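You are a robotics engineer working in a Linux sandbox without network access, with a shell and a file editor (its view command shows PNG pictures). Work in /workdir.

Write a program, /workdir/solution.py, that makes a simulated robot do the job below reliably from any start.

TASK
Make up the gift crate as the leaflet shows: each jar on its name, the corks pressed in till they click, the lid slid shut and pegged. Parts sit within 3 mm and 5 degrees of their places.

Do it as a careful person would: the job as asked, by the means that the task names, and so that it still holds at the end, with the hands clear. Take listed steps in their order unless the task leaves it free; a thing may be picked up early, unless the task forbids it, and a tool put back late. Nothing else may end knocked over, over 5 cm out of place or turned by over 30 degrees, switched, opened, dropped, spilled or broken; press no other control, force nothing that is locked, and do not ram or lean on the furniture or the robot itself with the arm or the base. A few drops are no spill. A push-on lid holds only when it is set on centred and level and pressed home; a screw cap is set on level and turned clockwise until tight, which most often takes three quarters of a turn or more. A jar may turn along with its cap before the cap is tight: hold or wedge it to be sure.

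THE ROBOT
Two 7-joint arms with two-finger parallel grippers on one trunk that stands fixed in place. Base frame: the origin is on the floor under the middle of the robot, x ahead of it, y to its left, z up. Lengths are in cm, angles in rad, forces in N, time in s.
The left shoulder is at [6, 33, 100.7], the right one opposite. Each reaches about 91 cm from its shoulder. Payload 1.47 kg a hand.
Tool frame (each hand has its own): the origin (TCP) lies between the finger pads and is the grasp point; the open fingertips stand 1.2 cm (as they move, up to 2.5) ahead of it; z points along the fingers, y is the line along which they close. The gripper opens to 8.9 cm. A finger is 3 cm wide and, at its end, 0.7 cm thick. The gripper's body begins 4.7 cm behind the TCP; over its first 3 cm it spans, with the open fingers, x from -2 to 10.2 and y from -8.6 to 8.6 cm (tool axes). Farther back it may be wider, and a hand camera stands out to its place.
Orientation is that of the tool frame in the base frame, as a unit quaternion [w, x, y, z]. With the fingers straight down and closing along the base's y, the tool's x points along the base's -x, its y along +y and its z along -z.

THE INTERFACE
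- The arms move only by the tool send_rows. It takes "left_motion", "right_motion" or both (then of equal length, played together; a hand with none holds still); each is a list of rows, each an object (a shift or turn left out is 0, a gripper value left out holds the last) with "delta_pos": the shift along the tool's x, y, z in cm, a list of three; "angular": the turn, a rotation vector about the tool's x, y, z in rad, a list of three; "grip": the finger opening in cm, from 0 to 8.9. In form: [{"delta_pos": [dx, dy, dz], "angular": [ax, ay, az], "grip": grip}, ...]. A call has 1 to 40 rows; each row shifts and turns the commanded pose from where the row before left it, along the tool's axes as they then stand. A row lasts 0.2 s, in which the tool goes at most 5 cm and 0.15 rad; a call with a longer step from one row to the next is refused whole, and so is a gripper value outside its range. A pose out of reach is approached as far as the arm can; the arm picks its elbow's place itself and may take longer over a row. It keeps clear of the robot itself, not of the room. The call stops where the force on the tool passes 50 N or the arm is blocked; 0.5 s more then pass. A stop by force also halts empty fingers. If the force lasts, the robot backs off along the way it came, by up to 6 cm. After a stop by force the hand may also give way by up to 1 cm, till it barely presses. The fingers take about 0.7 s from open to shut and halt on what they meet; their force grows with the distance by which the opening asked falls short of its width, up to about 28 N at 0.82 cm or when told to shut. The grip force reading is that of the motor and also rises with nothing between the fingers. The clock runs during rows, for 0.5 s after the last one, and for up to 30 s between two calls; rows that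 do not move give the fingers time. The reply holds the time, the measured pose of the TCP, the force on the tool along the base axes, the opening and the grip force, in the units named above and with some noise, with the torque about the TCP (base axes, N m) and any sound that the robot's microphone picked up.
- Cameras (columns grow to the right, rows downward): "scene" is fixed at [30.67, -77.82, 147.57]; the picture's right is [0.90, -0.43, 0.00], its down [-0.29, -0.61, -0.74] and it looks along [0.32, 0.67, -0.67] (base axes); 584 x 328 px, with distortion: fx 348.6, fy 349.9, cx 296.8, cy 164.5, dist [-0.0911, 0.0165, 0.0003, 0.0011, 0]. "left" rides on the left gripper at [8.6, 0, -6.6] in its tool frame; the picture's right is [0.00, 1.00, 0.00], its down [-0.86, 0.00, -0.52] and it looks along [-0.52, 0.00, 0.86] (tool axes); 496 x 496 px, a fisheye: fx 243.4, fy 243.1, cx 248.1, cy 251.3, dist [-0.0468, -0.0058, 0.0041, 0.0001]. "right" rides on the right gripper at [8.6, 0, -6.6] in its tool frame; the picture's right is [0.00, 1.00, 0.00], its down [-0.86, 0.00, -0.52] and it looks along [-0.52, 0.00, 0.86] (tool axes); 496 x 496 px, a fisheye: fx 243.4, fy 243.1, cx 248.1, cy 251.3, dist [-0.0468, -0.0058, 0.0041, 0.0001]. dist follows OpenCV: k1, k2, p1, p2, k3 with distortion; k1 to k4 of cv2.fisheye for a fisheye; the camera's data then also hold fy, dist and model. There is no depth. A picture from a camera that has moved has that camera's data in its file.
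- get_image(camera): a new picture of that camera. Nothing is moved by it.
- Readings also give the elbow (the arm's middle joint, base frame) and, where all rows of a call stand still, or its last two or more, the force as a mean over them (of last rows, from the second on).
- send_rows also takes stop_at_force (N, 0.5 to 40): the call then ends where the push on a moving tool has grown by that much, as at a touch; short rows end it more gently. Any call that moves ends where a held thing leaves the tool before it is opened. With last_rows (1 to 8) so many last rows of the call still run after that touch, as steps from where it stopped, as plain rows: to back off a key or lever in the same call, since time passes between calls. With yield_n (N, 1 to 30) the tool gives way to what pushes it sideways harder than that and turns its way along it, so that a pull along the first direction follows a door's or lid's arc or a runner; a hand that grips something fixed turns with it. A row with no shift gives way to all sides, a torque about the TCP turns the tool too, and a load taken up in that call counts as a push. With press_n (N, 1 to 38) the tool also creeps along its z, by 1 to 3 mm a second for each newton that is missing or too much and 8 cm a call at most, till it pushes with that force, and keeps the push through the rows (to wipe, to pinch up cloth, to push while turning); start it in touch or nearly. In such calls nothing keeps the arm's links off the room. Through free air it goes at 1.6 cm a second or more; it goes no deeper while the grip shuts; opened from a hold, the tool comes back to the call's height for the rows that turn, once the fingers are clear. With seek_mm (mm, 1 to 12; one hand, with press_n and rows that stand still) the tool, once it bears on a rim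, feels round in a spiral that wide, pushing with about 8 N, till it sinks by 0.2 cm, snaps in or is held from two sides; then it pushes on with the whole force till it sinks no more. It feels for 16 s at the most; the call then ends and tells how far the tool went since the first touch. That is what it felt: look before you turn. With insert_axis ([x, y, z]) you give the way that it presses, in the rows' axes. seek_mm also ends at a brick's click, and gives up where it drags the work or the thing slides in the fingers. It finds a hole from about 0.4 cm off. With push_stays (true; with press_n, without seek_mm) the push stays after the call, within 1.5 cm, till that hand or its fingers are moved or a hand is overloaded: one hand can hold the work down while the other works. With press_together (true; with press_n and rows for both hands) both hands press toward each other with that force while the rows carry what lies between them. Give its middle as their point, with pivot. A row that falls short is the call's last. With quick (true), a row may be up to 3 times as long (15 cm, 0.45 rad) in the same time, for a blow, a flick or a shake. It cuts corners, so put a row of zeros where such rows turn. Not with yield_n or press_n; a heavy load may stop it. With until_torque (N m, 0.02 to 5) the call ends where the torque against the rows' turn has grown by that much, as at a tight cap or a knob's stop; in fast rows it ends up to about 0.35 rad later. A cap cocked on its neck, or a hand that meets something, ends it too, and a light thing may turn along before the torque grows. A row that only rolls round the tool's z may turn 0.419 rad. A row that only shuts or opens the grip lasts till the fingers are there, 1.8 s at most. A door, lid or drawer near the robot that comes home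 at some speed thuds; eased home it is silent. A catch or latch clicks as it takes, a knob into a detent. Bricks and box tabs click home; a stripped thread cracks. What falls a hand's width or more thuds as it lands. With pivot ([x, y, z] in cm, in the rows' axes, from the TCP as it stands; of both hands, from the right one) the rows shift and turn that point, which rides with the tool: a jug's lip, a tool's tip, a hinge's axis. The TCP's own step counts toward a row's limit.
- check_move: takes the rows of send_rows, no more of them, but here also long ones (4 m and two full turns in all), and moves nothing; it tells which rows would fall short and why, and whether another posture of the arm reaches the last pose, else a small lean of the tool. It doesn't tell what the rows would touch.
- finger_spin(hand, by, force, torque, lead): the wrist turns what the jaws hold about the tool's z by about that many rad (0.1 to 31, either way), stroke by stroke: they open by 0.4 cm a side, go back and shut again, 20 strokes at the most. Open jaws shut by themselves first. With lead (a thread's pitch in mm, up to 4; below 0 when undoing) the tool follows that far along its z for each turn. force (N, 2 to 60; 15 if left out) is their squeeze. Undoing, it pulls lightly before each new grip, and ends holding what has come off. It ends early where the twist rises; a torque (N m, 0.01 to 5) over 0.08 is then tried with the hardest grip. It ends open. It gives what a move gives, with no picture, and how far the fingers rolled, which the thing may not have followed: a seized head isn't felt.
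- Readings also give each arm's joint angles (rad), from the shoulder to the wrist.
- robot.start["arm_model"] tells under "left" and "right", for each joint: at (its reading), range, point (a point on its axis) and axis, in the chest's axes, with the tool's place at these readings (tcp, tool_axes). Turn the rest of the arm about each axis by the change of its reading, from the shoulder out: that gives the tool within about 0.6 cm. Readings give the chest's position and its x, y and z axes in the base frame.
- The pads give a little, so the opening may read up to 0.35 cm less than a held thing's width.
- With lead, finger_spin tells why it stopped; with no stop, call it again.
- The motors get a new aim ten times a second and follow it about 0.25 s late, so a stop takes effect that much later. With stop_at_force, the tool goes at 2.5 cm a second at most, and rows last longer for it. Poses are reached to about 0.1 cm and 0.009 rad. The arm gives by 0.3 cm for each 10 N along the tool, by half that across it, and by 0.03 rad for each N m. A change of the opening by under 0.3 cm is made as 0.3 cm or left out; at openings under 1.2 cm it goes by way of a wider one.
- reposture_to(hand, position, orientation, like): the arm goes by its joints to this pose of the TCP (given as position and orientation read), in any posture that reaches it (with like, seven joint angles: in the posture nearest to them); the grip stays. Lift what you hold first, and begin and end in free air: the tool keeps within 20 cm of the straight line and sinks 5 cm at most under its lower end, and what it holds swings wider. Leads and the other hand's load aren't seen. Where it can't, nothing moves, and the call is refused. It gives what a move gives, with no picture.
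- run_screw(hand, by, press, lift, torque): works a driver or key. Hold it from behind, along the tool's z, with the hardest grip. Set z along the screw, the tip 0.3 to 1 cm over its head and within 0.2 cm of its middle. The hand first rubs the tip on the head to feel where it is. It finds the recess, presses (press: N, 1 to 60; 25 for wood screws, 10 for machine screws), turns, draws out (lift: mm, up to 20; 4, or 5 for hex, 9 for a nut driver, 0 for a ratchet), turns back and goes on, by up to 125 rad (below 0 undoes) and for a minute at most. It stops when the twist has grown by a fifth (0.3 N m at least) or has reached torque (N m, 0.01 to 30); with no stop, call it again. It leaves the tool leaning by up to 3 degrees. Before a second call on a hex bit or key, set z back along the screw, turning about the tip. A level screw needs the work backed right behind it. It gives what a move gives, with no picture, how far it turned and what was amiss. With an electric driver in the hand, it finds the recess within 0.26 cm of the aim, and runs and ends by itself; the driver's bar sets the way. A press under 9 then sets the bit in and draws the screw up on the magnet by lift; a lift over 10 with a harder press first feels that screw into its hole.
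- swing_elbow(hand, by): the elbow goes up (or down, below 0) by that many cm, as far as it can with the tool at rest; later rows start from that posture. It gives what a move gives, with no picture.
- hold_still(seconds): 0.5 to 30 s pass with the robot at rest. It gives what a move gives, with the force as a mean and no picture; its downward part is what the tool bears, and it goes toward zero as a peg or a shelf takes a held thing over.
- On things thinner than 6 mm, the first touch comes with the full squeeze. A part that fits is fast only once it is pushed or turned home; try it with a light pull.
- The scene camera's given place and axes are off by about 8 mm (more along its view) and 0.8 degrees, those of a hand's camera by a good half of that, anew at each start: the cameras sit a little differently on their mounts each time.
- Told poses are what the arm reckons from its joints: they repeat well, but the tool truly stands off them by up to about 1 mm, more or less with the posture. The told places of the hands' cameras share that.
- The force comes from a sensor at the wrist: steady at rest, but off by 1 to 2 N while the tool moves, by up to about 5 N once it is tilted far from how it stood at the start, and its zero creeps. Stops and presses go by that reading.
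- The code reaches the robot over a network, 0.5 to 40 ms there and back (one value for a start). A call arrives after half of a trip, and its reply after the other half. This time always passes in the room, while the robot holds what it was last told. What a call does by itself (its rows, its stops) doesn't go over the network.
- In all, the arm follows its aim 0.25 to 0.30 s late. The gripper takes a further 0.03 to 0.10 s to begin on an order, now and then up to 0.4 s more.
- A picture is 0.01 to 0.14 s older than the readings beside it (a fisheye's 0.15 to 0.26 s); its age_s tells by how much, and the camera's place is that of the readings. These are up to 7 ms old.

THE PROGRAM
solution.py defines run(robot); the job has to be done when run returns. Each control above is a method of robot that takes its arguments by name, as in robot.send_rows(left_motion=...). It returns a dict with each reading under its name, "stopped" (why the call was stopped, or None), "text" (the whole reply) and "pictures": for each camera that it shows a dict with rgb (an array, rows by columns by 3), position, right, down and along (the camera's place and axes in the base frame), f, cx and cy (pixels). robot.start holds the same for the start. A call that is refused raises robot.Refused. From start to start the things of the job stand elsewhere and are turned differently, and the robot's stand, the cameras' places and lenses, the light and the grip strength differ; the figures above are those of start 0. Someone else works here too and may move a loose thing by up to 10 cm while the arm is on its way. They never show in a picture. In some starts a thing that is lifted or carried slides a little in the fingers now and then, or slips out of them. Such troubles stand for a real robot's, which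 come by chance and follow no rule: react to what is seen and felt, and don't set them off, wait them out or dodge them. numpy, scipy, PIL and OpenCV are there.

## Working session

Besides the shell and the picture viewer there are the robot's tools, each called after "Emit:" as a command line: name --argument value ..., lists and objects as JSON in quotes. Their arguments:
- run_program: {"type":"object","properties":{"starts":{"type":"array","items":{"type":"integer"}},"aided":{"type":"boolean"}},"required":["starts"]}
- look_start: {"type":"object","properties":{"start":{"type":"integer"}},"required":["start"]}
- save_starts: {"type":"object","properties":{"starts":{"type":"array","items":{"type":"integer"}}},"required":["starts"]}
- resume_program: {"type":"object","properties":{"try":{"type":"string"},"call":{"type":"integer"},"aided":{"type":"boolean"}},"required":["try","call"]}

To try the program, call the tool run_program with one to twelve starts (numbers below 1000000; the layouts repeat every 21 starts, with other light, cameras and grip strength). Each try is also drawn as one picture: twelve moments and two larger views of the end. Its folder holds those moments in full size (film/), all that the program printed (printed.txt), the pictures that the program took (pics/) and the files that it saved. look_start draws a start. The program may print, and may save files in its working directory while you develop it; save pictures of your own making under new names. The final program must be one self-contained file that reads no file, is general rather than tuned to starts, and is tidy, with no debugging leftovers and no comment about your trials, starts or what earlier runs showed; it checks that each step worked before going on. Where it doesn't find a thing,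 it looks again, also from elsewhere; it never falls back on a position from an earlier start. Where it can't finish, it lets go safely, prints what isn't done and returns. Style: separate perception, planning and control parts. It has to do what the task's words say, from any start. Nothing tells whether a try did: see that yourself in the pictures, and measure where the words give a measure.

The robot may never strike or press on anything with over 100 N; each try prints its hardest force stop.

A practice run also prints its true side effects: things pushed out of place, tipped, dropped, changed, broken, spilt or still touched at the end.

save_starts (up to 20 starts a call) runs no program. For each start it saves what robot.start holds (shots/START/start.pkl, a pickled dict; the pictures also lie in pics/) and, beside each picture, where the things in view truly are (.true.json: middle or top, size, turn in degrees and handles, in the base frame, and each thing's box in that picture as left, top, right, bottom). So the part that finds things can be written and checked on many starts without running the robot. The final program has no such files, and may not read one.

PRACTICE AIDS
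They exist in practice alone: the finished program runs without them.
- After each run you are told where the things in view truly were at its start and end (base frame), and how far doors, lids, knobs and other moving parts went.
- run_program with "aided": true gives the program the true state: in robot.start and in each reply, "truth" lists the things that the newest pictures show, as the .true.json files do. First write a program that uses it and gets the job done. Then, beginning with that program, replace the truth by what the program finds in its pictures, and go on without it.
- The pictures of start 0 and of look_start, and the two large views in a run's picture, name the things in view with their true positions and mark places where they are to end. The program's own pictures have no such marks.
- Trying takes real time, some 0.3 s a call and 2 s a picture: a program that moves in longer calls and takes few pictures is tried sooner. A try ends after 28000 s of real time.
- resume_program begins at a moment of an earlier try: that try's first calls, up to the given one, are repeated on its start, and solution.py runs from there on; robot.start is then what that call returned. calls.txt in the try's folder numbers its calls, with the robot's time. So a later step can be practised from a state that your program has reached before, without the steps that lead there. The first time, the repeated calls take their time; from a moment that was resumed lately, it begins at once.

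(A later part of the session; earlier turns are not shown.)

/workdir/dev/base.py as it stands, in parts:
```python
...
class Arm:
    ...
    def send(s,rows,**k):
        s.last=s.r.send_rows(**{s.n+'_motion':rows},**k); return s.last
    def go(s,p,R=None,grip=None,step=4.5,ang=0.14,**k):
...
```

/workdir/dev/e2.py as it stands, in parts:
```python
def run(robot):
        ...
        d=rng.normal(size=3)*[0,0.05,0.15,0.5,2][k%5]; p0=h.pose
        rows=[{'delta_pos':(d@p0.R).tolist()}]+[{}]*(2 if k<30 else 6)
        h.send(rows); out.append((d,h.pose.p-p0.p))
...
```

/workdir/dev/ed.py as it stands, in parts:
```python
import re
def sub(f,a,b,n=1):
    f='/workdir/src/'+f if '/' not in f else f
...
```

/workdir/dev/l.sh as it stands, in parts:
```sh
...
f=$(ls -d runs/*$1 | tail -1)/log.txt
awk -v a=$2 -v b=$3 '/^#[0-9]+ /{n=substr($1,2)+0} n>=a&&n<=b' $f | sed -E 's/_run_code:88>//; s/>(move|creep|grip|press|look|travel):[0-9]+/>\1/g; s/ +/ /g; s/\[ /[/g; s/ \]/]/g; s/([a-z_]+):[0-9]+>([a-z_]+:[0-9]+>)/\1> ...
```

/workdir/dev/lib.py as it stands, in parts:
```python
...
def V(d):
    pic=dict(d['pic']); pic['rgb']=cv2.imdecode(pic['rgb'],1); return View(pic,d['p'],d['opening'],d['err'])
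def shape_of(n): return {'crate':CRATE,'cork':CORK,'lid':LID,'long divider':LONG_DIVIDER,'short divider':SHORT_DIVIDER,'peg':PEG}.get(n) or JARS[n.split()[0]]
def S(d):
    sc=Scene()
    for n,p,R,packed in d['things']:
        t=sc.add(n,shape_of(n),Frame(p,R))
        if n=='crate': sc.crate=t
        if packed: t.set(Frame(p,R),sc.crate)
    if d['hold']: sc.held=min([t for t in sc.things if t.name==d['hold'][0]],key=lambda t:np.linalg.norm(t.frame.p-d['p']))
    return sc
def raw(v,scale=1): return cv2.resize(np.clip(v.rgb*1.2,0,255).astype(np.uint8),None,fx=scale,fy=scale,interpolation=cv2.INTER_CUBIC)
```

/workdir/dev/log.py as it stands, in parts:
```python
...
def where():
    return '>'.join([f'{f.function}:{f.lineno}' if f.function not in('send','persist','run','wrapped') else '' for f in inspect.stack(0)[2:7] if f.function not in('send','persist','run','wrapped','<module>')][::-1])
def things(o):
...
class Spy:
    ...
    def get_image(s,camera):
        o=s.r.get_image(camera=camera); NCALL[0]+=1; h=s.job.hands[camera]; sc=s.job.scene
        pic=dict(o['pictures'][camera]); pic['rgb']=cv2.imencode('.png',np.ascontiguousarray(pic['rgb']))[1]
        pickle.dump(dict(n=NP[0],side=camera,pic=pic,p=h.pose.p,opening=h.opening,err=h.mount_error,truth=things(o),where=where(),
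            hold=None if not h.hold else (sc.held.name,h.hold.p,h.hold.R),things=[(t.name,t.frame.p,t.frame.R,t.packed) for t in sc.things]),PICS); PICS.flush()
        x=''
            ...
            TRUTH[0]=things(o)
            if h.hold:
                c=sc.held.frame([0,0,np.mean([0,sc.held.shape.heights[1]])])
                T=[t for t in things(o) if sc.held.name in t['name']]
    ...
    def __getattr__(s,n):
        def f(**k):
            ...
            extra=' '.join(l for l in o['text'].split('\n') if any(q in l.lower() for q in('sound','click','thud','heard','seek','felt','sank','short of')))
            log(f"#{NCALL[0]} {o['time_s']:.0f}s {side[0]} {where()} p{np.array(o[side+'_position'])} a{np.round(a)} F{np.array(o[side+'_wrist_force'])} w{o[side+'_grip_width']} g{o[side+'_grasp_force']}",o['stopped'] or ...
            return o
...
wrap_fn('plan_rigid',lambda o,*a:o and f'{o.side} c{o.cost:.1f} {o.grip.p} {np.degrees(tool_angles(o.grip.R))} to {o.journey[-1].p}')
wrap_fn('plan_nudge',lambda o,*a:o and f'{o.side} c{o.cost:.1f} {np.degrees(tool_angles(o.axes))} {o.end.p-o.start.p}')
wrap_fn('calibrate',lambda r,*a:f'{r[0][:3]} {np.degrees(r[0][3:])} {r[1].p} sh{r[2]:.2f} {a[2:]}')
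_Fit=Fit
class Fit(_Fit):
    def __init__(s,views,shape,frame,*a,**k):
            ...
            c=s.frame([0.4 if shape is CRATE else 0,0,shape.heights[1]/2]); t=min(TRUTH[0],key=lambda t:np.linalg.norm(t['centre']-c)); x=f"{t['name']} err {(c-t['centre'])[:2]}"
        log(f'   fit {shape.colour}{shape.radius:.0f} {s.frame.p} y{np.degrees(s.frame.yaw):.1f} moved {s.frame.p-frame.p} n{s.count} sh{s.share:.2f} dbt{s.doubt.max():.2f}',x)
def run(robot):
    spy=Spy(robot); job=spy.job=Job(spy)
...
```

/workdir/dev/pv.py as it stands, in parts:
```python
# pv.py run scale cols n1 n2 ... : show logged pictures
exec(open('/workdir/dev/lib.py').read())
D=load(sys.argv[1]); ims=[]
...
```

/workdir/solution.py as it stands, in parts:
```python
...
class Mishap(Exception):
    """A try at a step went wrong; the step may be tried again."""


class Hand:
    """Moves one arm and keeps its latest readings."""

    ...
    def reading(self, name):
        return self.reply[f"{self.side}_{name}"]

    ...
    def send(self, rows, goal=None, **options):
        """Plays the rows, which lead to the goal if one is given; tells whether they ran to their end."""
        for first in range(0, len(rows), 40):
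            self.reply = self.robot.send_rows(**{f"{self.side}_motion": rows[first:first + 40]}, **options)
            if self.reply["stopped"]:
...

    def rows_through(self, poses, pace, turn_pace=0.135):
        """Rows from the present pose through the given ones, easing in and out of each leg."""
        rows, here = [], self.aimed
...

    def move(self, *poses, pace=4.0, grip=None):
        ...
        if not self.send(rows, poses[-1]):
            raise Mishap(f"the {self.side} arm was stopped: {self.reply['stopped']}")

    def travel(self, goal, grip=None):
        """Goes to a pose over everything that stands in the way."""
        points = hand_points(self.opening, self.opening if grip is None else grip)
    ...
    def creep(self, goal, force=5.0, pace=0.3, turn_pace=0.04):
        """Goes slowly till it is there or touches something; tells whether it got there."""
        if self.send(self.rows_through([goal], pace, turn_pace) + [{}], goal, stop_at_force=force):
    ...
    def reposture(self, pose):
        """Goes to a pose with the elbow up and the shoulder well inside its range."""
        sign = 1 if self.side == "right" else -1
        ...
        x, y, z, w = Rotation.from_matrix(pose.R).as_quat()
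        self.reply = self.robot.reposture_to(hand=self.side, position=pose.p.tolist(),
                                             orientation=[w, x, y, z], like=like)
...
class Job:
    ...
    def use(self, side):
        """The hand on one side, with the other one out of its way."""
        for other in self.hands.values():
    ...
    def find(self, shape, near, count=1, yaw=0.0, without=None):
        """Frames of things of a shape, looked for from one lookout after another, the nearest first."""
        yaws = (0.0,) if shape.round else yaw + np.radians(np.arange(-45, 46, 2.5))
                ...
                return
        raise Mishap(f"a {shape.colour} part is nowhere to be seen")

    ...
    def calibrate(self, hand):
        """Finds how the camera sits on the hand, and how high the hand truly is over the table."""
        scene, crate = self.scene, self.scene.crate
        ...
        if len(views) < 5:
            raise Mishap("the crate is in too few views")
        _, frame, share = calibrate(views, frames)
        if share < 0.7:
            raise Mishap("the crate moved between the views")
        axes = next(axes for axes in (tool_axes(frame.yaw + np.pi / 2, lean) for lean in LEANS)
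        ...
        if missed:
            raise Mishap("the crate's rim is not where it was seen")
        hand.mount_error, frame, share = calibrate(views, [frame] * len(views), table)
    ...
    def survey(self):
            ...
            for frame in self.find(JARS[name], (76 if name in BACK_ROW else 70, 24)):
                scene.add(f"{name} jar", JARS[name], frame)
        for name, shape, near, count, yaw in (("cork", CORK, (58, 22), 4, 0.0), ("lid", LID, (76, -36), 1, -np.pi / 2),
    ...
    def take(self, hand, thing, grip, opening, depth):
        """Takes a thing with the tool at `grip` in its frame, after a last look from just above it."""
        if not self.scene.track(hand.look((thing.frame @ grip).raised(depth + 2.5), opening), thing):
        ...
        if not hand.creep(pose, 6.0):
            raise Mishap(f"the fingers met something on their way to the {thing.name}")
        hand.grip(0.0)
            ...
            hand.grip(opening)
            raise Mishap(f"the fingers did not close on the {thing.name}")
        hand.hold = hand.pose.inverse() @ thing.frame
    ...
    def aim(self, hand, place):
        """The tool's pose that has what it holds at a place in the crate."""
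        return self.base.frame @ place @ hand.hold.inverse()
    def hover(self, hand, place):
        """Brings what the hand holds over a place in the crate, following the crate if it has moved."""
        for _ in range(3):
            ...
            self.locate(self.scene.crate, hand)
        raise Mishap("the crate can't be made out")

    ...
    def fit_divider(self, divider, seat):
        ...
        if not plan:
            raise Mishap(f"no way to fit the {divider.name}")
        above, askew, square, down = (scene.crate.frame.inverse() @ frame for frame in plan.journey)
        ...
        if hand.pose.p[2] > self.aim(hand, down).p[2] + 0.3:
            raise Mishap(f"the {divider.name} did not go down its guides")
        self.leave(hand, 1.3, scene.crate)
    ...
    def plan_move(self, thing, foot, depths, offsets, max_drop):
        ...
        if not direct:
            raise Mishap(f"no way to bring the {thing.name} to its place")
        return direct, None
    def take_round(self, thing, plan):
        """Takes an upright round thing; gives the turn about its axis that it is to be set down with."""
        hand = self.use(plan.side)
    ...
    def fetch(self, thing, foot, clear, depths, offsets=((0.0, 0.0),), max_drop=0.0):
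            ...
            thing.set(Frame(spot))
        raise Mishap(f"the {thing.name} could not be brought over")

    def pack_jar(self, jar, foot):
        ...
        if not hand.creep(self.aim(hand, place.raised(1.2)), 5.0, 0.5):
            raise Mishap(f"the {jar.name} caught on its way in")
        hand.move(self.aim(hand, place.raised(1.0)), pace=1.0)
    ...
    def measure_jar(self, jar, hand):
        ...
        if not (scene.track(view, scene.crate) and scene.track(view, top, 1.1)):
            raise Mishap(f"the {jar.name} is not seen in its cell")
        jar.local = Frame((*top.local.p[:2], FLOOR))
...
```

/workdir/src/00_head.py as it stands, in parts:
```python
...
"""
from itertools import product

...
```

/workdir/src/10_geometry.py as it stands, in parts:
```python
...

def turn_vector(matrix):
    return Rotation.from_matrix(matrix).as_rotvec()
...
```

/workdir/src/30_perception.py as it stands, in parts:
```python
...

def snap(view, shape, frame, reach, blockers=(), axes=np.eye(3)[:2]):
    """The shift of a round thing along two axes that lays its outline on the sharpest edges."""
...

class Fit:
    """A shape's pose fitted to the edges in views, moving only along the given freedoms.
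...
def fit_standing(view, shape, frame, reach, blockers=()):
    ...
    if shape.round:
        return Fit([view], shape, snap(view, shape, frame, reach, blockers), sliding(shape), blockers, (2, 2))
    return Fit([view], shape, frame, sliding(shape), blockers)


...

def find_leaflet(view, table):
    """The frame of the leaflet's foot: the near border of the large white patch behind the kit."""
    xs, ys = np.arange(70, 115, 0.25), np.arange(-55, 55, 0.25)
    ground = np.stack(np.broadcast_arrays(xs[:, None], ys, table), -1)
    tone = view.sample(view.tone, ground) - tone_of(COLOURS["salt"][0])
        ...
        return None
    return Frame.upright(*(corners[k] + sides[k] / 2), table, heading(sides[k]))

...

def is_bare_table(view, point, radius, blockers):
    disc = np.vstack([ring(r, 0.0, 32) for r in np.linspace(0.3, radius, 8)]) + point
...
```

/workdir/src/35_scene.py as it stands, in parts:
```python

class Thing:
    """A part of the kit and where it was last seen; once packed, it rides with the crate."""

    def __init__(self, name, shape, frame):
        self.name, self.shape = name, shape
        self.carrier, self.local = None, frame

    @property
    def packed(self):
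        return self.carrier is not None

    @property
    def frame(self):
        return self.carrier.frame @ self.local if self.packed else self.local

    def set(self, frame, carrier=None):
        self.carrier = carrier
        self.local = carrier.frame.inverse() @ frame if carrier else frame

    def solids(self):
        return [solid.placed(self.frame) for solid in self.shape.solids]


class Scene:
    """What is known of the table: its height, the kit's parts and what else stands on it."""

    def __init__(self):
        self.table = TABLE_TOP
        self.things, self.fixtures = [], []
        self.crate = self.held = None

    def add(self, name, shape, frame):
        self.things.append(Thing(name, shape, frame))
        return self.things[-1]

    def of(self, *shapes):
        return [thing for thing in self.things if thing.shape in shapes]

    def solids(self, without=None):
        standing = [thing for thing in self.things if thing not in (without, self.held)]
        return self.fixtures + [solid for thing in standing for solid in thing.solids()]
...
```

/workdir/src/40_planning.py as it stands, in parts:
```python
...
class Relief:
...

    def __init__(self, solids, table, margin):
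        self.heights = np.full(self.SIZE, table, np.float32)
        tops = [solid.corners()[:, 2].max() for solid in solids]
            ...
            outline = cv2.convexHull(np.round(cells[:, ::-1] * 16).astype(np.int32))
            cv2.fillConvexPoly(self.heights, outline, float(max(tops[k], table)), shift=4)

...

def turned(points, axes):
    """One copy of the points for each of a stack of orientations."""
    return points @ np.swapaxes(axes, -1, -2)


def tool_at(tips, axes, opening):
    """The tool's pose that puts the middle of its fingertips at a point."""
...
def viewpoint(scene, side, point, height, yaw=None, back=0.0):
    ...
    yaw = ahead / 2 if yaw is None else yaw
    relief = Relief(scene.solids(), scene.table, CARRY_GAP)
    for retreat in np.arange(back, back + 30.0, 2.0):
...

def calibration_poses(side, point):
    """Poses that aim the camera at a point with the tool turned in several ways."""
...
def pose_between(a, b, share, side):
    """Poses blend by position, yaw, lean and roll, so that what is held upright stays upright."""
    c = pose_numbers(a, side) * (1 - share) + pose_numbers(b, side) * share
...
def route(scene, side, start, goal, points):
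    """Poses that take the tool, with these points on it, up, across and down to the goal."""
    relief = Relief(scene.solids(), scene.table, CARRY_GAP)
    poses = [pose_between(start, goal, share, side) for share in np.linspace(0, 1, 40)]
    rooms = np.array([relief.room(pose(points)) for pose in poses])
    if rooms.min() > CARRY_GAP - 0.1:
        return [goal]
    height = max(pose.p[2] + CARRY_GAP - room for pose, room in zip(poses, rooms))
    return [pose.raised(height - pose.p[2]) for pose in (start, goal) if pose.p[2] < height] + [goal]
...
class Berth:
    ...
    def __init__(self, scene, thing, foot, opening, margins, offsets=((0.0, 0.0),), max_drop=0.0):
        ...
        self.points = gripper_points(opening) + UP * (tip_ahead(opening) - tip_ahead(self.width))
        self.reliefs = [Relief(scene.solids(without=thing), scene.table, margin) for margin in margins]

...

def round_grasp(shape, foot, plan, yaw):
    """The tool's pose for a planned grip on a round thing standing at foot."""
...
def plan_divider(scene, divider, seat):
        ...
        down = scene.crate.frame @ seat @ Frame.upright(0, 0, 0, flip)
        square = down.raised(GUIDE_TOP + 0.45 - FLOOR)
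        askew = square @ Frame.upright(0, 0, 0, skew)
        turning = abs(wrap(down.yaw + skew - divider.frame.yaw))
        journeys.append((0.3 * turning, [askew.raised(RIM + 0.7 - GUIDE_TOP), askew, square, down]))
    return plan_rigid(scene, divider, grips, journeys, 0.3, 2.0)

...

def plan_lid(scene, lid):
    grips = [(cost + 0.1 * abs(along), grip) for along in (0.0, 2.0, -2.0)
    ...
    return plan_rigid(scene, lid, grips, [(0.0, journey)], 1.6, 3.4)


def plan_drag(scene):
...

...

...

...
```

View /workdir/runs/015_start5/film.png

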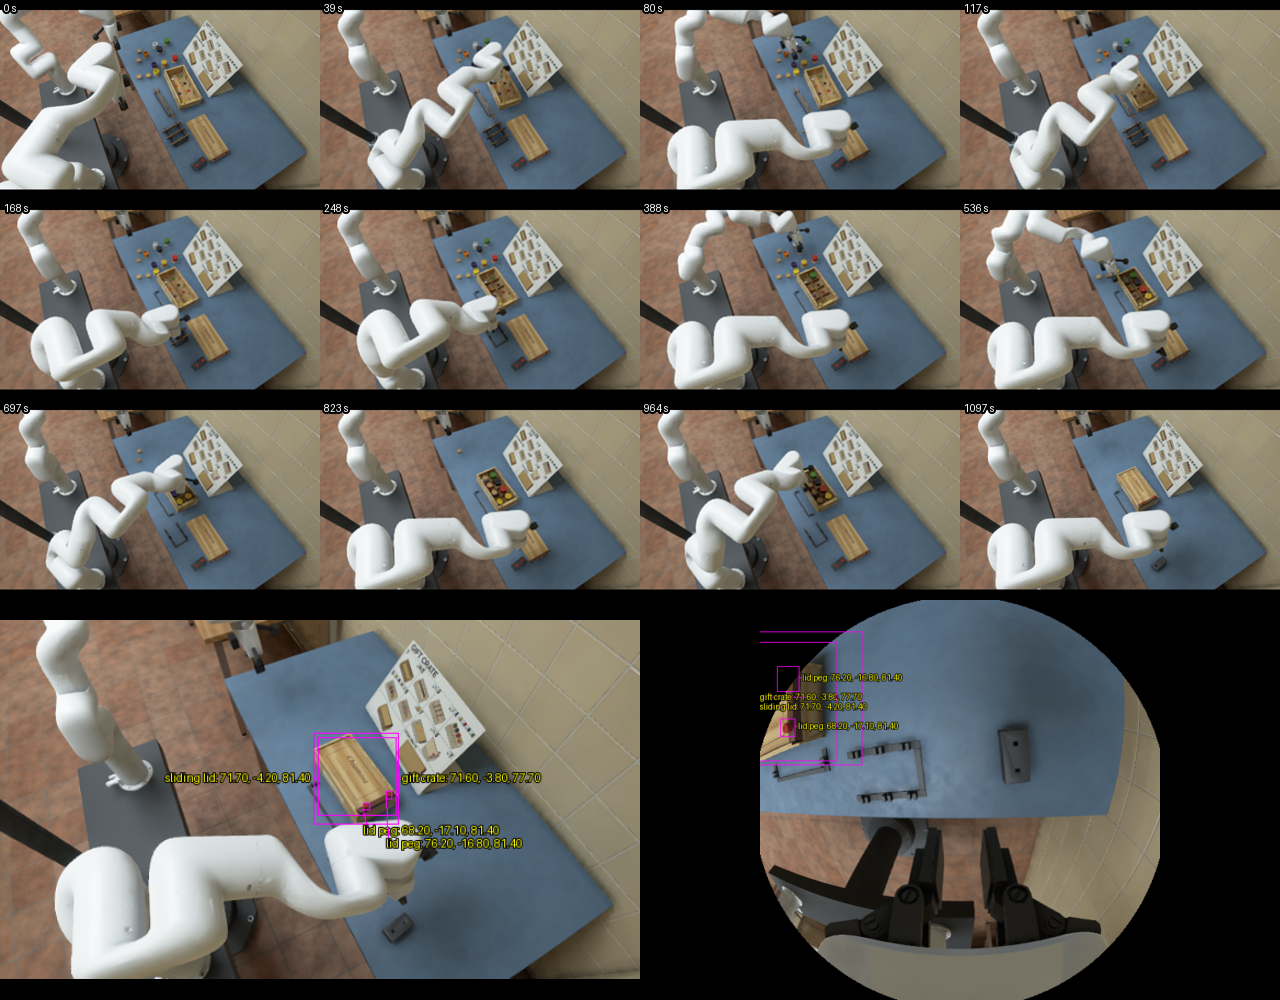

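```bash
cd /workdir && for r in 015_start5 015_start6 014_start1; do echo == $r; grep -n "shut_lid" runs/$r/log.txt | sed -E 's/_run_code:88>//; s/ +/ /g; s/\[ /[/g' | grep -v PIC | tail -n 12 | cut -c1-170; done; grep -A12 "shut_lid.*take.*grip" runs/015_start5/log.txt | grep fit | head; grep set_peg runs/015_start5/log.txt | sed -E 's/_run_code:88>//; s/ +/ /g; s/\[ /[/g' | tail -n 12 | cut -c1-170
```

```text
== 015_start5
730:#497 990s r shut_lid:1548>move:1188 p[73.13 -46.3 83.68] a[2. -1. 1.] F[0. 0.3 -0.6] w1.6 g28.2 
735:#500 992s r shut_lid:1548>move:1188 p[73.13 -46.3 83.68] a[2. -1. 1.] F[-0.1 0.4 -0.7] w1.6 g27.9 
740:#503 995s r shut_lid:1548>move:1188 p[73.13 -46.3 83.65] a[2. -1. 1.] F[-0.1 0.2 -0.5] w1.6 g28.3 
741:#504 1000s r shut_lid:1549>creep:1205 p[72.99 -42.94 83.55] a[2. -1. 1.] F[-0.4 0.3 -0.7] w1.6 g27.7 
742:#505 1002s r shut_lid:1550>creep:1205 p[72.99 -42.97 83.22] a[2. -1. 1.] F[-0.5 0.1 0. ] w1.6 g28.1 
744:#507 1006s r shut_lid:1552>creep:1205 p[72.84 -39.27 83.16] a[2. -0. 1.] F[0. 0.3 -0.3] w1.6 g28.1 
746:#509 1011s l shut_lid:1554>use:1261>travel:1199>move:1188 p[58.08 42.04 95.96] a[0. 6. -0.] F[-0.2 -0.6 -1.1] w8.88 g0.0 
747:#510 1019s r shut_lid:1555>creep:1205 p[72.27 -20.08 83.47] a[2. -0. 0.] F[-0.8 -0.3 0.8] w1.6 g27.6 
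748:#511 1021s r shut_lid:1555>creep:1205 p[72.2 -17.98 83.49] a[2. -0. 0.] F[-1.1 0.1 0.9] w1.6 g27.6 
749:#512 1025s r shut_lid:1556>creep:1205 p[72.02 -17.02 83.48] a[2. -0. 1.] F[2.1 -2. 3.1] w1.6 g27.8 
750:#513 1027s r shut_lid:1557>leave:1371>grip:1217 p[72.02 -17.01 83.49] a[2. -0. 1.] F[-0.1 0.3 0.1] w2.76 g0.1 
751:#514 1029s r shut_lid:1557>leave:1372>move:1188 p[71.96 -16.82 86.24] a[2. -1. 1.] F[0.1 0.4 0. ] w2.76 g0.0 
== 015_start6
801:#569 1089s r shut_lid:1548>move:1188 p[70.62 -45.83 86.2 ] a[-1. 0. -14.] F[0.5 0.5 -3.2] w1.76 g27.5 
802:#570 1094s r shut_lid:1549>creep:1205 p[70.63 -42.54 85.8 ] a[-1. 0. -15.] F[0.1 -2.1 -2.7] w1.76 g28.0 
803:#571 1095s r shut_lid:1550>creep:1205 p[70.58 -42.47 85.56] a[-1. 0. -15.] F[0.6 -0.8 -3.3] w1.76 g28.0 
805:#573 1100s r shut_lid:1552>creep:1205 p[70.63 -38.9 85.56] a[-1. 0. -14.] F[0.6 -1.7 -3. ] w1.76 g27.6 
807:#575 1104s l shut_lid:1554>use:1261>travel:1199>move:1188 p[58.03 41.95 96.17] a[-0. 6. 0.] F[0.5 0.4 -0.1] w8.88 g0.1 
808:#576 1113s r shut_lid:1555>creep:1205 p[70.81 -19.77 85.69] a[-1. 0. -14.] F[0. -1.3 -3.1] w1.73 g27.8 
809:#577 1115s r shut_lid:1555>creep:1205 p[70.83 -17.85 85.7 ] a[-1. 0. -14.] F[0.2 -1.3 -3.3] w1.73 g27.8 
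810:#578 1119s r shut_lid:1556>creep:1205 p[70.84 -16.43 85.69] a[-1. 0. -14.] F[-0.1 -1. -3.3] w1.73 g28.0 
811:#579 1120s r shut_lid:1557>leave:1371>grip:1217 p[70.85 -16.4 85.77] a[-1. 0. -14.] F[0.2 0.1 0.1] w2.97 g0.0 
812:#580 1122s r shut_lid:1557>leave:1372>move:1188 p[70.88 -16.48 88.83] a[-1. 0. -14.] F[0.1 0.2 -0.1] w2.97 g0.2 
879: self.persist(self.shut_lid, scene.of(LID)[0])
883: File "solution.py", line 1559, in shut_lid
== 014_start1
604:#429 873s r shut_lid:1536>move:1184 p[71.14 -47.02 84.05] a[-1. -0. 0.] F[0.3 -0.1 -0.3] w1.59 g27.9 
609:#432 876s r shut_lid:1536>move:1184 p[71.14 -47.02 84.03] a[-1. -0. 0.] F[0.3 -0.2 -0.5] w1.59 g28.2 
614:#435 879s r shut_lid:1536>move:1184 p[71.03 -47.08 84. ] a[-1. -0. 0.] F[0.2 0. -0.2] w1.59 g27.9 
615:#436 883s r shut_lid:1537>creep:1201 p[71.15 -43.75 83.91] a[-1. -0. 0.] F[0.4 -0.1 -0.2] w1.59 g27.3 
616:#437 885s r shut_lid:1538>creep:1201 p[71.14 -43.77 83.51] a[-1. -1. 0.] F[-0.1 -0.4 0.2] w1.59 g28.2 
618:#439 890s r shut_lid:1540>creep:1201 p[71.22 -40.09 83.53] a[-1. -1. 0.] F[0.1 -0.3 0. ] w1.59 g27.7 
620:#441 894s l shut_lid:1542>use:1255>travel:1195>move:1184 p[58. 42.02 96.15] a[-0. 6. -0.] F[0.4 0.9 -0.6] w8.84 g0.0 
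621:#442 903s r shut_lid:1543>creep:1201 p[71.65 -20.83 83.59] a[-1. -1. -0.] F[-0.5 -0.6 0.7] w1.59 g27.4 
622:#443 905s r shut_lid:1543>creep:1201 p[71.68 -18.79 83.58] a[-1. -1. 0.] F[0. -0.7 0.4] w1.59 g28.1 
623:#444 908s r shut_lid:1544>creep:1201 p[71.76 -17.66 83.58] a[-1. -1. 0.] F[-0.2 -3.1 0.7] w1.59 g28.6 
624:#445 910s r shut_lid:1545>leave:1365>grip:1213 p[71.75 -17.47 83.6 ] a[-1. -1. 0.] F[0.5 0. 0.7] w2.75 g0.0 
625:#446 912s r shut_lid:1545>leave:1366>move:1184 p[71.73 -17.38 86.65] a[-1. -1. 0.] F[0.6 0. 0.5] w2.75 g0.0 
   fit wood16 [71.51 -3.4  73.97] y-87.7 moved [0.01 0.01 0.  ] n305 sh1.00 dbt0.01 gift crate err [-0.05 -0.01]
   fit wood15 [ 72.79 -33.41  80.64] y-87.5 moved [ 0.11  0.03 -0.05] n105 sh0.83 dbt0.19 sliding lid err [ 0.09 -0.  ]
   fit wood16 [71.51 -3.41 73.97] y-87.7 moved [-0.   -0.01  0.  ] n300 sh0.98 dbt0.01 gift crate err [-0.05 -0.02]
   fit wood15 [ 72.72 -33.46  80.71] y-87.5 moved [-0.01  0.02  0.02] n105 sh0.83 dbt0.19 sliding lid err [0.13 0.04]
#529 1059s r set_peg:1566>press:1214 p[75.89 -16.86 85.25] a[9. 5. 0.] F[-5.3 -0.2 12. ] w1.55 g28.1 
#530 1060s r set_peg:1567>leave:1371>grip:1217 p[75.88 -16.87 85.25] a[9. 5. 0.] F[-0.2 0.5 0.7] w2.32 g0.0 
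#531 1063s r set_peg:1567>leave:1372>move:1188 p[75.82 -16.89 87.28] a[9. 5. 0.] F[-0.2 0.5 0.3] w2.32 g0.0 
#534 PIC 117 r set_peg:1563>fetch:1459>locate:1285>look_at:1236>look:1232 
#536 PIC 118 r set_peg:1563>fetch:1461>take_round:1450>take:1354>look:1232 
#540 1076s r set_peg:1563>fetch:1461>take_round:1451>move:1188 p[58.29 -50.4 82. ] a[-7. 0. 0.] F[0. 0.3 0.4] w1.55 g27.9 
#542 PIC 119 r set_peg:1563>fetch:1465>hover:1381>look:1232 held peg off [-0.03 -0.02 -0.06] tilt 1
#543 1083s r set_peg:1564>move:1188 p[68.14 -17.04 88.63] a[9. -0. -0.] F[0.1 0.2 0.5] w1.55 g27.7 
#544 1089s r set_peg:1565>creep:1205 p[68.18 -17.07 85.31] a[9. -0. -0.] F[0.3 0.4 1.1] w1.55 g27.9 stopped in row 27 (right hand): the force on the tool changed by as mu
#545 1091s r set_peg:1566>press:1214 p[68.2 -17.06 85.3 ] a[9. 0. -0.] F[-4.8 -1.8 13.1] w1.55 g28.7 
#546 1092s r set_peg:1567>leave:1371>grip:1217 p[68.19 -17.06 85.31] a[9. 0. -0.] F[0.3 0.3 0.7] w2.32 g0.1 
#547 1094s r set_peg:1567>leave:1372>move:1188 p[68.11 -17.02 87.44] a[9. -0. 0.] F[0.4 0.2 0.4] w2.32 g0.1 
```

```bash
cd /workdir && cp -r src src_v1 && cat > /tmp/e.py <<'EOF'
exec(open('dev/ed.py').read())
# ---------------- perception
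cut('30_perception.py','def snap(','class Fit:','''def snap(view, contours, frame, about, spans, blockers=()):
    """Tries a grid of shifts and turns, and gives the pose that lays the contours on the sharpest edges.

    A span is (axis, reach, step): axes 0-2 shift and 3-5 turn, along and about `about`.
    """
    traces = [contour.trace(frame.local(view.eye.p), 0.3) for contour in contours]
    points, ways = (np.vstack(column) for column in zip(*traces))
    seen = view.sees(frame(points), blockers)
    if seen.sum() < 8:
        return frame
    points, ways = frame(points[seen]), ways[seen] @ frame.R.T
    normals = unit(view.project(points + 0.02 * ways) - view.project(points))[:, ::-1] * (1, -1)
    axes, reaches, _ = (list(column) for column in zip(*spans))
    grid = np.array(list(product(*(np.arange(-reach, 1.01 * reach, step) for _, reach, step in spans))))
    steps = np.zeros((len(grid), 6))
    steps[:, axes] = grid
    scores = []
    for part in np.array_split(steps, 1 + len(steps) // 4000):
        pixels = view.project(about(turned(about.local(points), turn(part[:, 3:])) + part[:, None, :3]))
        inner, outer = (view.lookup(view.smooth, pixels + side * normals) for side in (-1.0, 1.0))
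        sharpness = np.linalg.norm(inner - outer, axis=-1) / ((inner + outer).mean(-1) + 80)
        scores.append(np.minimum(sharpness, 0.1 + 0.1 * sharpness).mean(1))
    best = (np.concatenate(scores) * (1 - 0.1 * ((grid / reaches) ** 2).sum(1))).argmax()
    return about.nudged(steps[best]) @ about.inverse() @ frame


''')
sub('30_perception.py','''        return Fit([view], shape, snap(view, shape, frame, reach, blockers), sliding(shape), blockers, (2, 2))
    return Fit([view], shape, frame, sliding(shape), blockers)
''','''        frame = snap(view, shape.contours, frame, Frame(frame.p), [(0, reach, 0.07), (1, reach, 0.07)], blockers)
    return Fit([view], shape, frame, sliding(shape), blockers, (2, 2) if shape.round else (9, 5, 3, 2))


def fit_held(view, shape, frame, tool, blockers):
    """Fits a thing between the fingers, where it can only slide along the pads and swivel on them."""
    spans = [(0, 0.72, 0.12), (2, 0.96, 0.12), (4, 0.21, min(0.03, 0.15 / shape.radius))]
    frame = snap(view, shape.silhouette, frame, tool, spans, blockers)
    return Fit([view], shape, frame, [(0, 0.5), (2, 0.5), (4, 0.1)], blockers, (3, 2), tool, shape.silhouette)
''')
cut('30_perception.py','def is_bare_table(',None,'''def is_gone(view, shape, frame, blockers):
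    """Whether the view shows bare table where a thing's top should be."""
    rim, normals = plan_samples(shape.plan)
    points = frame(np.c_[rim - 0.4 * normals, np.full(len(rim), shape.heights[1])])
    seen = view.sees(points, blockers, 0.4)
    return seen.sum() >= 8 and (view.sample(view.likeness("table"), points[seen]) > 0.5).mean() > 0.35
''')
sub('10_geometry.py','''def turn_vector(matrix):''','''def turned(points, axes):
    """One copy of the points for each of a stack of orientations."""
    return points @ np.swapaxes(axes, -1, -2)


def turn_vector(matrix):''')
cut('40_planning.py','def turned(','def tool_at(','')

open('src/35_scene.py','w').write('''

class Thing:
    """A part of the kit and where it was last seen; once packed, it rides with the crate."""

    def __init__(self, name, shape, frame):
        self.name, self.shape = name, shape
        self.stand_at(frame)

    @property
    def packed(self):
        return self.carrier is not None

    @property
    def frame(self):
        return self.carrier.frame @ self.local if self.packed else self.local

    def set(self, frame, carrier=None):
        self.carrier, self.lost = carrier, False
        self.local = carrier.frame.inverse() @ frame if carrier else frame

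    def stand_at(self, frame):
        """Notes that it was found upright, in its stand if it has one."""
        self.set(frame)
        self.stand = [solid.placed(frame) for solid in self.shape.stand]

    def solids(self):
        return [solid.placed(self.frame) for solid in self.shape.solids]


class Scene:
    """What is known of the table: the kit's parts and what else stands on it."""

    def __init__(self):
        self.things, self.fixtures = [], []
        self.crate = self.held = None

    def add(self, name, shape, frame):
        self.things.append(Thing(name, shape, frame))
        return self.things[-1]

    def of(self, *shapes):
        return [thing for thing in self.things if thing.shape in shapes]

    def loose(self, *shapes):
        return [thing for thing in self.of(*shapes) if not thing.packed]

    def resting(self, without=None):
        return [thing for thing in self.things if thing not in (without, self.held) and not thing.lost]

    def solids(self, without=None):
        stands = [solid for thing in self.things for solid in thing.stand]
        return self.fixtures + stands + [solid for thing in self.resting(without) for solid in thing.solids()]

    def cork_on(self, jar):
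        return next((cork for cork in self.of(CORK)
                     if cork.packed and np.linalg.norm((cork.frame.p - jar.frame.p)[:2]) < 1.5), None)

    def spot(self, view, shape, centre, reach, yaws, count=1, without=None):
        """Where things of a shape that aren't known yet stand in a view, the surest first."""
        riders = [thing for thing in self.things if without and thing.carrier is without]
        others = [thing for thing in self.resting(without) if thing not in riders]
        blockers = [solid for thing in others for solid in thing.solids()]
        found = []
        for score, frame in search(view, shape, TABLE_TOP + shape.lift, centre, reach, yaws, count + 2, blockers):
            if len(found) == count or score < shape.min_score or any(crowds(shape, frame, other) for other in others):
                continue
            if shape.colour in ("honey", "saffron") and is_hollow_yellow(view, frame) != (shape.colour == "saffron"):
                continue
            load = [solid.placed(frame @ thing.local) for thing in riders for solid in thing.shape.solids]
            fit = fit_standing(view, shape, frame, 0.6, blockers + load)
            if fit.share > 0.6 and fit.doubt[:2].max() < 0.2:
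                found.append(fit.frame)
        return found

    def track(self, view, thing, reach=0.6):
        """Fits a thing anew near where it was; tells whether the view shows it there."""
        blockers = self.solids(thing) + (self.held.solids() if self.held else [])
        fit = fit_standing(view, thing.shape, thing.frame, reach, blockers)
        if fit.share < 0.62 or fit.count < 15 or fit.doubt[:2].max() > (0.05 if thing is self.crate else 0.2):
            return False
        thing.set(fit.frame, thing.carrier)
        return True

    def missing(self, view):
        """The free-standing things that the view shows to have been moved away."""
        return [thing for thing in self.resting()
                if not thing.packed and thing.shape.width > 1 and np.linalg.norm(thing.frame.p - view.eye.p) < 35
                and is_gone(view, thing.shape, thing.frame, self.solids(thing))]


def footprint(shape, frame):
    plan = shape.plan + np.sign(shape.plan) * (0.0, 0.8 * (shape.width < 1))
    return frame(np.c_[plan, np.zeros(len(plan))])[:, :2].astype(np.float32)


def crowds(shape, frame, thing):
    """Whether a shape at this frame would share its place with a thing."""
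    plans = footprint(shape, frame), footprint(thing.shape, thing.frame)
    return cv2.intersectConvexConvex(*plans)[0] > 0.25 * min(map(cv2.contourArea, plans))
''')

# ---------------- planning
P='40_planning.py'
sub(P,'def __init__(self, solids, table, margin):','def __init__(self, solids, margin, ground=TABLE_TOP):')
sub(P,'np.full(self.SIZE, table, np.float32)','np.full(self.SIZE, ground, np.float32)')
sub(P,'float(max(tops[k], table))','float(max(tops[k], ground))')
s=open('src/'+P).read(); s=s.replace(', scene.table, CARRY_GAP)',', CARRY_GAP)').replace(', scene.table, margin)',', margin)').replace(', scene.table, 0.',', 0.').replace('scene.table','TABLE_TOP'); open('src/'+P,'w').write(s)
sub(P,'''    """Poses that take the tool, with these points on it, up, across and down to the goal."""
    relief = Relief(scene.solids(), CARRY_GAP)
''','''    """Poses that take the tool, with these points on it, up, across and down to the goal.

    A long way stays above the tallest part throughout, since any of them may be moved into it.
    """
    far = np.linalg.norm((goal.p - start.p)[:2]) > 8.0
    relief = Relief(scene.solids(), CARRY_GAP, TABLE_TOP + (RIM - 0.6) * far)
''')
sub(P,'def calibration_poses(','''def side_viewpoint(side, tool, point):
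    """A pose from which one hand's camera sees, across the other's fingers, what they hold at a point."""
    outward = 1 if side == "left" else -1
    azimuths = outward * np.radians(np.arange(85, 166, 10))
    for azimuth in sorted(azimuths, key=lambda a: abs(wrap(a - heading(tool.R[:, 1]), np.pi)) + 0.5 * abs(abs(a) - 2.0)):
        axes = tool_axes(wrap(azimuth + np.pi), 0.9)
        pose = Frame(point + turn_z(azimuth) @ (18.0, 0.0, 14.0) - axes @ LENS, axes)
        if within_reach(side, pose.p, axes):
            return pose
    return None


def calibration_poses(''')
sub(P,'''    return plan_rigid(scene, divider, grips, journeys, 0.3, 2.0)''','''    return plan_rigid(scene, divider, grips, journeys, 0.3, 2.0)''')
sub(P,'square = down.raised(GUIDE_TOP + 0.45 - FLOOR)','square = down.raised(GUIDE_TOP + 0.8 - FLOOR)')
sub(P,'askew.raised(RIM + 0.7 - GUIDE_TOP)','askew.raised(RIM + 0.7 - GUIDE_TOP)')
cut(P,'def plan_lid(','def plan_drag(','''def plan_lid(scene, lid):
    grips = [(cost + 0.1 * abs(along), grip) for along in (0.0, 2.0, -2.0)
             for cost, grip in edge_grips(np.array([BAR_X, along, BAR_TOP]), (np.pi / 2, -np.pi / 2), 1.6, 1.35)]
    outs = (8.0, 0.0) if lid.packed else (LID_TRAVEL + 2, 8.0, 0.0)
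    journey = [scene.crate.frame @ LID_SHUT.shifted((out, 0, 0.2)) for out in outs]
    return plan_rigid(scene, lid, grips, [(0.0, journey)], 1.6, 3.4)


def plan_touch(side, tips, yaw):
    """Shut fingers at a point, as upright as the reach allows."""
    for lean in LEANS:
        pose = tool_at(tips, tool_axes(yaw, lean), 0.0)
        if within_reach(side, pose.p, pose.R, 5.0):
            return pose
    return None


''')
sub(P,'for solid in thing.solids()] + scene.fixtures, 0.8)','for solid in thing.solids()] + scene.fixtures\n                    + [solid for thing in scene.things for solid in thing.stand], 0.8)')
sub(P,'loose = [thing for thing in scene.things if thing is not crate and not thing.packed]','loose = [thing for thing in scene.resting(crate) if not thing.packed]')
cut(P,'def plan_nudge(','def free_spots(','''def plan_press(scene, thing, opening, way=(0.0, 0.0, 0.0)):
    """Sets the fingertips on a round thing's top, to press it down and perhaps draw it along a way.

    Leaning fingers bear with one corner, which goes behind the middle so that a drawn jar can't tip.
    """
    top, points = thing.frame.p + UP * thing.shape.heights[1], hand_points(opening)
    relief = Relief(scene.solids(thing), 0.2)
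    options = [Option(lean + 0.1 * abs(yaw - bearing(side, top) / 2) + 0.02 * abs(bearing(side, top)), side,
                      yaw=yaw, lean=lean) for side, lean, yaw in product(SIDES, LEANS[:8], YAWS[::2])]
    for option in sorted(options, key=lambda o: o.cost):
        axes, ahead = tool_axes(option.yaw, option.lean), turn_z(option.yaw)[:, 0]
        corner = 1.5 * axes[:, 0] - (0.2 + 0.8 * unit(np.array(way)) @ ahead) * ahead
        option.pose = tool_at(top + corner * (option.lean > 0), axes, opening)
        if (within_reach(option.side, option.pose.p, axes, 4.0)
                and min(relief.room(option.pose(points) + shift) for shift in (0.0, way)) > 0.1):
            return option
    return None


''')
EOF
python3 /tmp/e.py
cat > src/50_control.py <<'EOF'
# ======================================================================================
# Control
# ======================================================================================

class Mishap(Exception):
    """A try at a step went wrong; the step may be tried again."""


def need(result, otherwise):
    if not result:
        raise Mishap(otherwise)
    return result


class Hand:
    """Moves one arm and keeps its latest readings."""

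    def __init__(self, robot, side, scene):
        self.robot, self.side, self.scene = robot, side, scene
        self.reply = robot.start
        self.mount_error = np.zeros(6)
        self.height_error = 0.0
        self.hold = None         # the frame of what it carries, in the tool frame
        self.held_width = 0.0
        self.clicks = 0          # how many clicks were heard during its moves
        self.aimed = self.pose   # the commanded pose, which the next rows go on from

    def reading(self, name):
        return self.reply[f"{self.side}_{name}"]

    @property
    def pose(self):
        w, x, y, z = self.reading("orientation")
        return Frame(self.reading("position"), Rotation.from_quat([x, y, z, w]).as_matrix()).raised(-self.height_error)

    @property
    def opening(self):
        return max(0.0, float(self.reading("grip_width")))

    def call(self, control, **arguments):
        try:
            self.reply = getattr(self.robot, control)(**arguments)
        except self.robot.Refused as refusal:
            raise Mishap(f"a move of the {self.side} arm was refused: {refusal}") from refusal
        self.aimed = self.pose
        self.clicks += bool(re.search(r"heard:.*(snap|click)", self.reply["text"]))
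        if self.hold:
            self.follow_load()

    def follow_load(self):
        thing = self.scene.held
        thing.set(self.pose @ self.hold)
        if "left the tool" in (self.reply["stopped"] or "") or self.opening < max(self.held_width - 0.5, 0.12):
            thing.lost, self.hold, self.scene.held = True, None, None
            raise Mishap(f"the {thing.name} slipped out of the fingers")

    def send(self, rows, goal=None, **options):
        """Plays the rows, which lead to the goal if one is given; tells whether they ran to their end."""
        for first in range(0, len(rows), 40):
            self.call("send_rows", **{f"{self.side}_motion": rows[first:first + 40]}, **options)
            if self.reply["stopped"]:
                return False
        if goal and np.linalg.norm(goal.p - self.pose.p) < 0.3:
            self.aimed = pose_between(goal, self.pose, 0.25, self.side)
        return True

    def rows_through(self, poses, pace, turn_pace=0.135):
        """Rows from the present pose through the given ones, easing in and out of each leg."""
        rows, here = [], self.aimed
        for goal in poses:
            start, span = here, pose_numbers(goal, self.side) - pose_numbers(here, self.side)
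            length = max(np.linalg.norm(span[:3]) / pace, np.linalg.norm(span[3:]) / turn_pace)
            count = int(np.ceil(length)) + (2 if length > 1 else 0) or 1
            weights = np.minimum(1.0, np.minimum(np.arange(count) + 1, count - np.arange(count)) / 2.5)
            for share in np.cumsum(weights) / weights.sum():
                there = pose_between(start, goal, share, self.side)
                step = here.inverse() @ there
                rows.append({"delta_pos": step.p.tolist(), "angular": turn_vector(step.R).tolist()})
                here = there
        return rows

    def move(self, *poses, pace=4.0, grip=None):
        """Goes through the poses; what it is left short by, as after a push, is made up for."""
        for legs in (poses, poses[-1:]):
            rows = self.rows_through(legs, pace) + [{}, {}]
            if grip is not None:
                rows[0]["grip"] = float(grip)
            need(self.send(rows, poses[-1]), f"the {self.side} arm was stopped")
            if not 0.3 < np.linalg.norm(self.pose.p - poses[-1].p) < 3.5:
                break

    def rise(self, height, pace=1.0):
        self.move(self.aimed.raised(height), pace=pace)

    def travel(self, goal, grip=None):
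        """Goes to a pose over everything that stands in the way."""
        points = hand_points(self.opening, self.opening if grip is None else grip)
        if self.hold:
            points = np.vstack([points, self.hold(self.scene.held.shape.underside)])
        *lift, goal = route(self.scene, self.side, self.pose, goal, points)
        if grip is not None and lift and self.opening < grip - 0.3:
            self.move(lift.pop(0))
        self.move(*lift, goal, pace=2.5 if self.hold else 4.0, grip=grip)
        if np.linalg.norm(self.pose.p - goal.p) > 0.6:
            self.reposture(goal)

    def creep(self, goal, force=5.0, pace=0.3, turn_pace=0.04):
        """Goes slowly till it is there or touches something; tells whether it got there."""
        return self.send(self.rows_through([goal], pace, turn_pace) + [{}], goal, stop_at_force=force)

    def press(self, force, seconds=2.0, drag=None, **options):
        """Pushes straight down with a force, then drags sideways if asked; starts in touch or nearly."""
        rows = [{} for _ in range(int(seconds / 0.2))]
        if drag is not None:
            rows += self.rows_through([self.aimed.shifted(drag)], 0.08) + [{}, {}]
        self.send(rows, press_n=force, insert_axis=(-self.pose.R[2]).tolist(), **options)

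    def grip(self, opening):
        self.send([{"grip": float(opening)}, {}], self.aimed)

    def reposture(self, pose):
        """Goes to a pose with the elbow up and the shoulder well inside its range."""
        sign = 1 if self.side == "right" else -1
        ahead = bearing(self.side, pose.p)
        like = [sign * ahead, 0.4, 0.0, 1.8, 0.0, 0.9, sign * wrap(ahead - tool_angles(pose.R)[0])]
        x, y, z, w = Rotation.from_matrix(pose.R).as_quat()
        self.call("reposture_to", hand=self.side, position=pose.raised(self.height_error).p.tolist(),
                  orientation=[w, x, y, z], like=like)

    def park(self):
        if np.linalg.norm(self.pose.p - PARKED[self.side].p) > 2:
            self.travel(PARKED[self.side])

    def look(self, pose=None, grip=None):
        if pose:
            self.travel(pose, grip)
        picture = self.robot.get_image(camera=self.side)["pictures"][self.side]
        return View(picture, self.pose.p, self.opening, self.mount_error)

    def look_at(self, point, height=22.0, yaw=None, back=0.0):
        return self.look(viewpoint(self.scene, self.side, point, height, yaw, back), None if self.hold else WIDE_OPEN)


class Arms:
    """The two hands, which mostly work one at a time."""

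    def __init__(self, robot, scene):
        self.hands = {side: Hand(robot, side, scene) for side in SIDES}

    def other(self, hand):
        return next(other for other in self.hands.values() if other is not hand)

    def use(self, side):
        """The hand on one side, with the other one out of its way."""
        self.other(self.hands[side]).park()
        return self.hands[side]

    def nearer(self, point):
        return self.use("left" if point[1] > 4 else "right")
EOF
cat > src/55_survey.py <<'EOF'
# ======================================================================================
# Looking around: moves the cameras and keeps the scene up to date
# ======================================================================================

LOOKOUTS = [("right", 70, -5), ("right", 57, -6), ("right", 58, -32), ("right", 76, -36), ("right", 58, -46),
            ("left", 58, 18), ("left", 74, 20), ("left", 62, 34), ("left", 80, 34), ("left", 84, 8)]


class Surveyor:
    def __init__(self, arms, scene):
        self.arms, self.scene = arms, scene
        self.views = {}

    def find(self, shape, near, count=1, yaw=0.0, without=None):
        """Frames of things of a shape, looked for from one lookout after another, the nearest first."""
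        yaws = (0.0,) if shape.round else yaw + np.radians(np.arange(-45, 46, 2.5))
        lookouts = sorted(LOOKOUTS, key=lambda lookout: np.hypot(*(np.array(lookout[1:]) - near[:2])))
        for turned_by, (side, x, y) in product((None, 0.7), lookouts):
            key, point = (turned_by, side, x, y), np.array([x, y, TABLE_TOP])
            if key not in self.views:
                self.views[key] = self.arms.use(side).look_at(point, 27.0 if shape.radius > 13 else 24.0, turned_by)
            for frame in self.scene.spot(self.views[key], shape, point, 17.0, yaws, count, without):
                yield frame
                count -= 1
            if not count:
                return
        raise Mishap(f"a {shape.colour} part is nowhere to be seen")

    def find_again(self, thing):
        self.views = {}
        thing.stand_at(next(self.find(thing.shape, thing.frame.p, 1, thing.frame.yaw, thing)))

    def locate(self, thing, hand=None):
        """Looks at a thing from above; it is searched for if it has gone, and so are its neighbours."""
        hand = self.arms.use(hand.side) if hand else self.arms.nearer(thing.frame.p)
        view = hand.look_at(thing.frame.p, 22.0)
        moved = [] if not thing.lost and self.scene.track(view, thing) else [thing]
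        moved += [other for other in self.scene.missing(view) if other is not thing]
        for other in moved:
            other.lost = True
        for other in moved:
            self.find_again(other)
        return view

    def check_hold(self, hand, view):
        """Sees whether what a hand carries has slid in the fingers; a thin thing is seen by the other hand."""
        thing, blockers = self.scene.held, self.scene.solids()
        if thing.shape.width < 2:
            watcher = self.arms.other(hand)
            view = watcher.look(need(side_viewpoint(watcher.side, hand.pose, thing.frame.p), "no view of the grip"), WIDE_OPEN)
            blockers += [solid.placed(hand.pose).grown(0.15) for solid in gripper_solids(hand.opening)]
        fit = fit_held(view, thing.shape, thing.frame, hand.pose, blockers)
        slide = np.linalg.norm(fit.frame(thing.shape.underside) - thing.frame(thing.shape.underside), axis=1).max()
        if fit.share > 0.6 and slide > 0.25:
            hand.hold = hand.pose.inverse() @ fit.frame
            thing.set(fit.frame)

    def calibrate(self, side):
        """Finds how the camera sits on the hand, and how high the hand truly is over the table."""
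        hand, crate = self.arms.use(side), self.scene.crate
        yaws, views, frames = np.radians(np.arange(-140, -39, 3)), [], []
        for k in range(6):
            view = hand.look(calibration_poses(side, crate.frame.p + UP)[k - 1]) if k else hand.look_at(crate.frame.p, 28.0)
            for _, frame in search(view, CRATE, TABLE_TOP, crate.frame.p, 12.0 if k else 20.0, yaws):
                fit = fit_floating(view, frame)
                if fit.share > 0.75 and fit.count > 150:
                    views, frames = views + [view], frames + [fit.frame]
                    crate.set(Frame.upright(*fit.frame.p[:2], TABLE_TOP, fit.frame.yaw))
        need(len(views) >= 5, "the crate is in too few views")
        _, frame, share = calibrate(views, frames)
        need(share > 0.7, "the crate moved between the views")
        touch = need(plan_touch(side, frame((0.0, -6.8, RIM)), frame.yaw + np.pi / 2), "the crate is out of reach")
        touch = touch.shifted(touch.R[:, 0] * 1.5 * (touch.R[2, 0] > 0.01))
        hand.travel(touch.raised(2.0), grip=0.0)
        felt = hand.creep(touch.raised(0.5)) and not hand.creep(touch.raised(-0.6), 3.0, 0.08)
        table = frame.p[2] + hand.pose.p[2] - touch.p[2]
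        hand.move(touch.raised(3.0))
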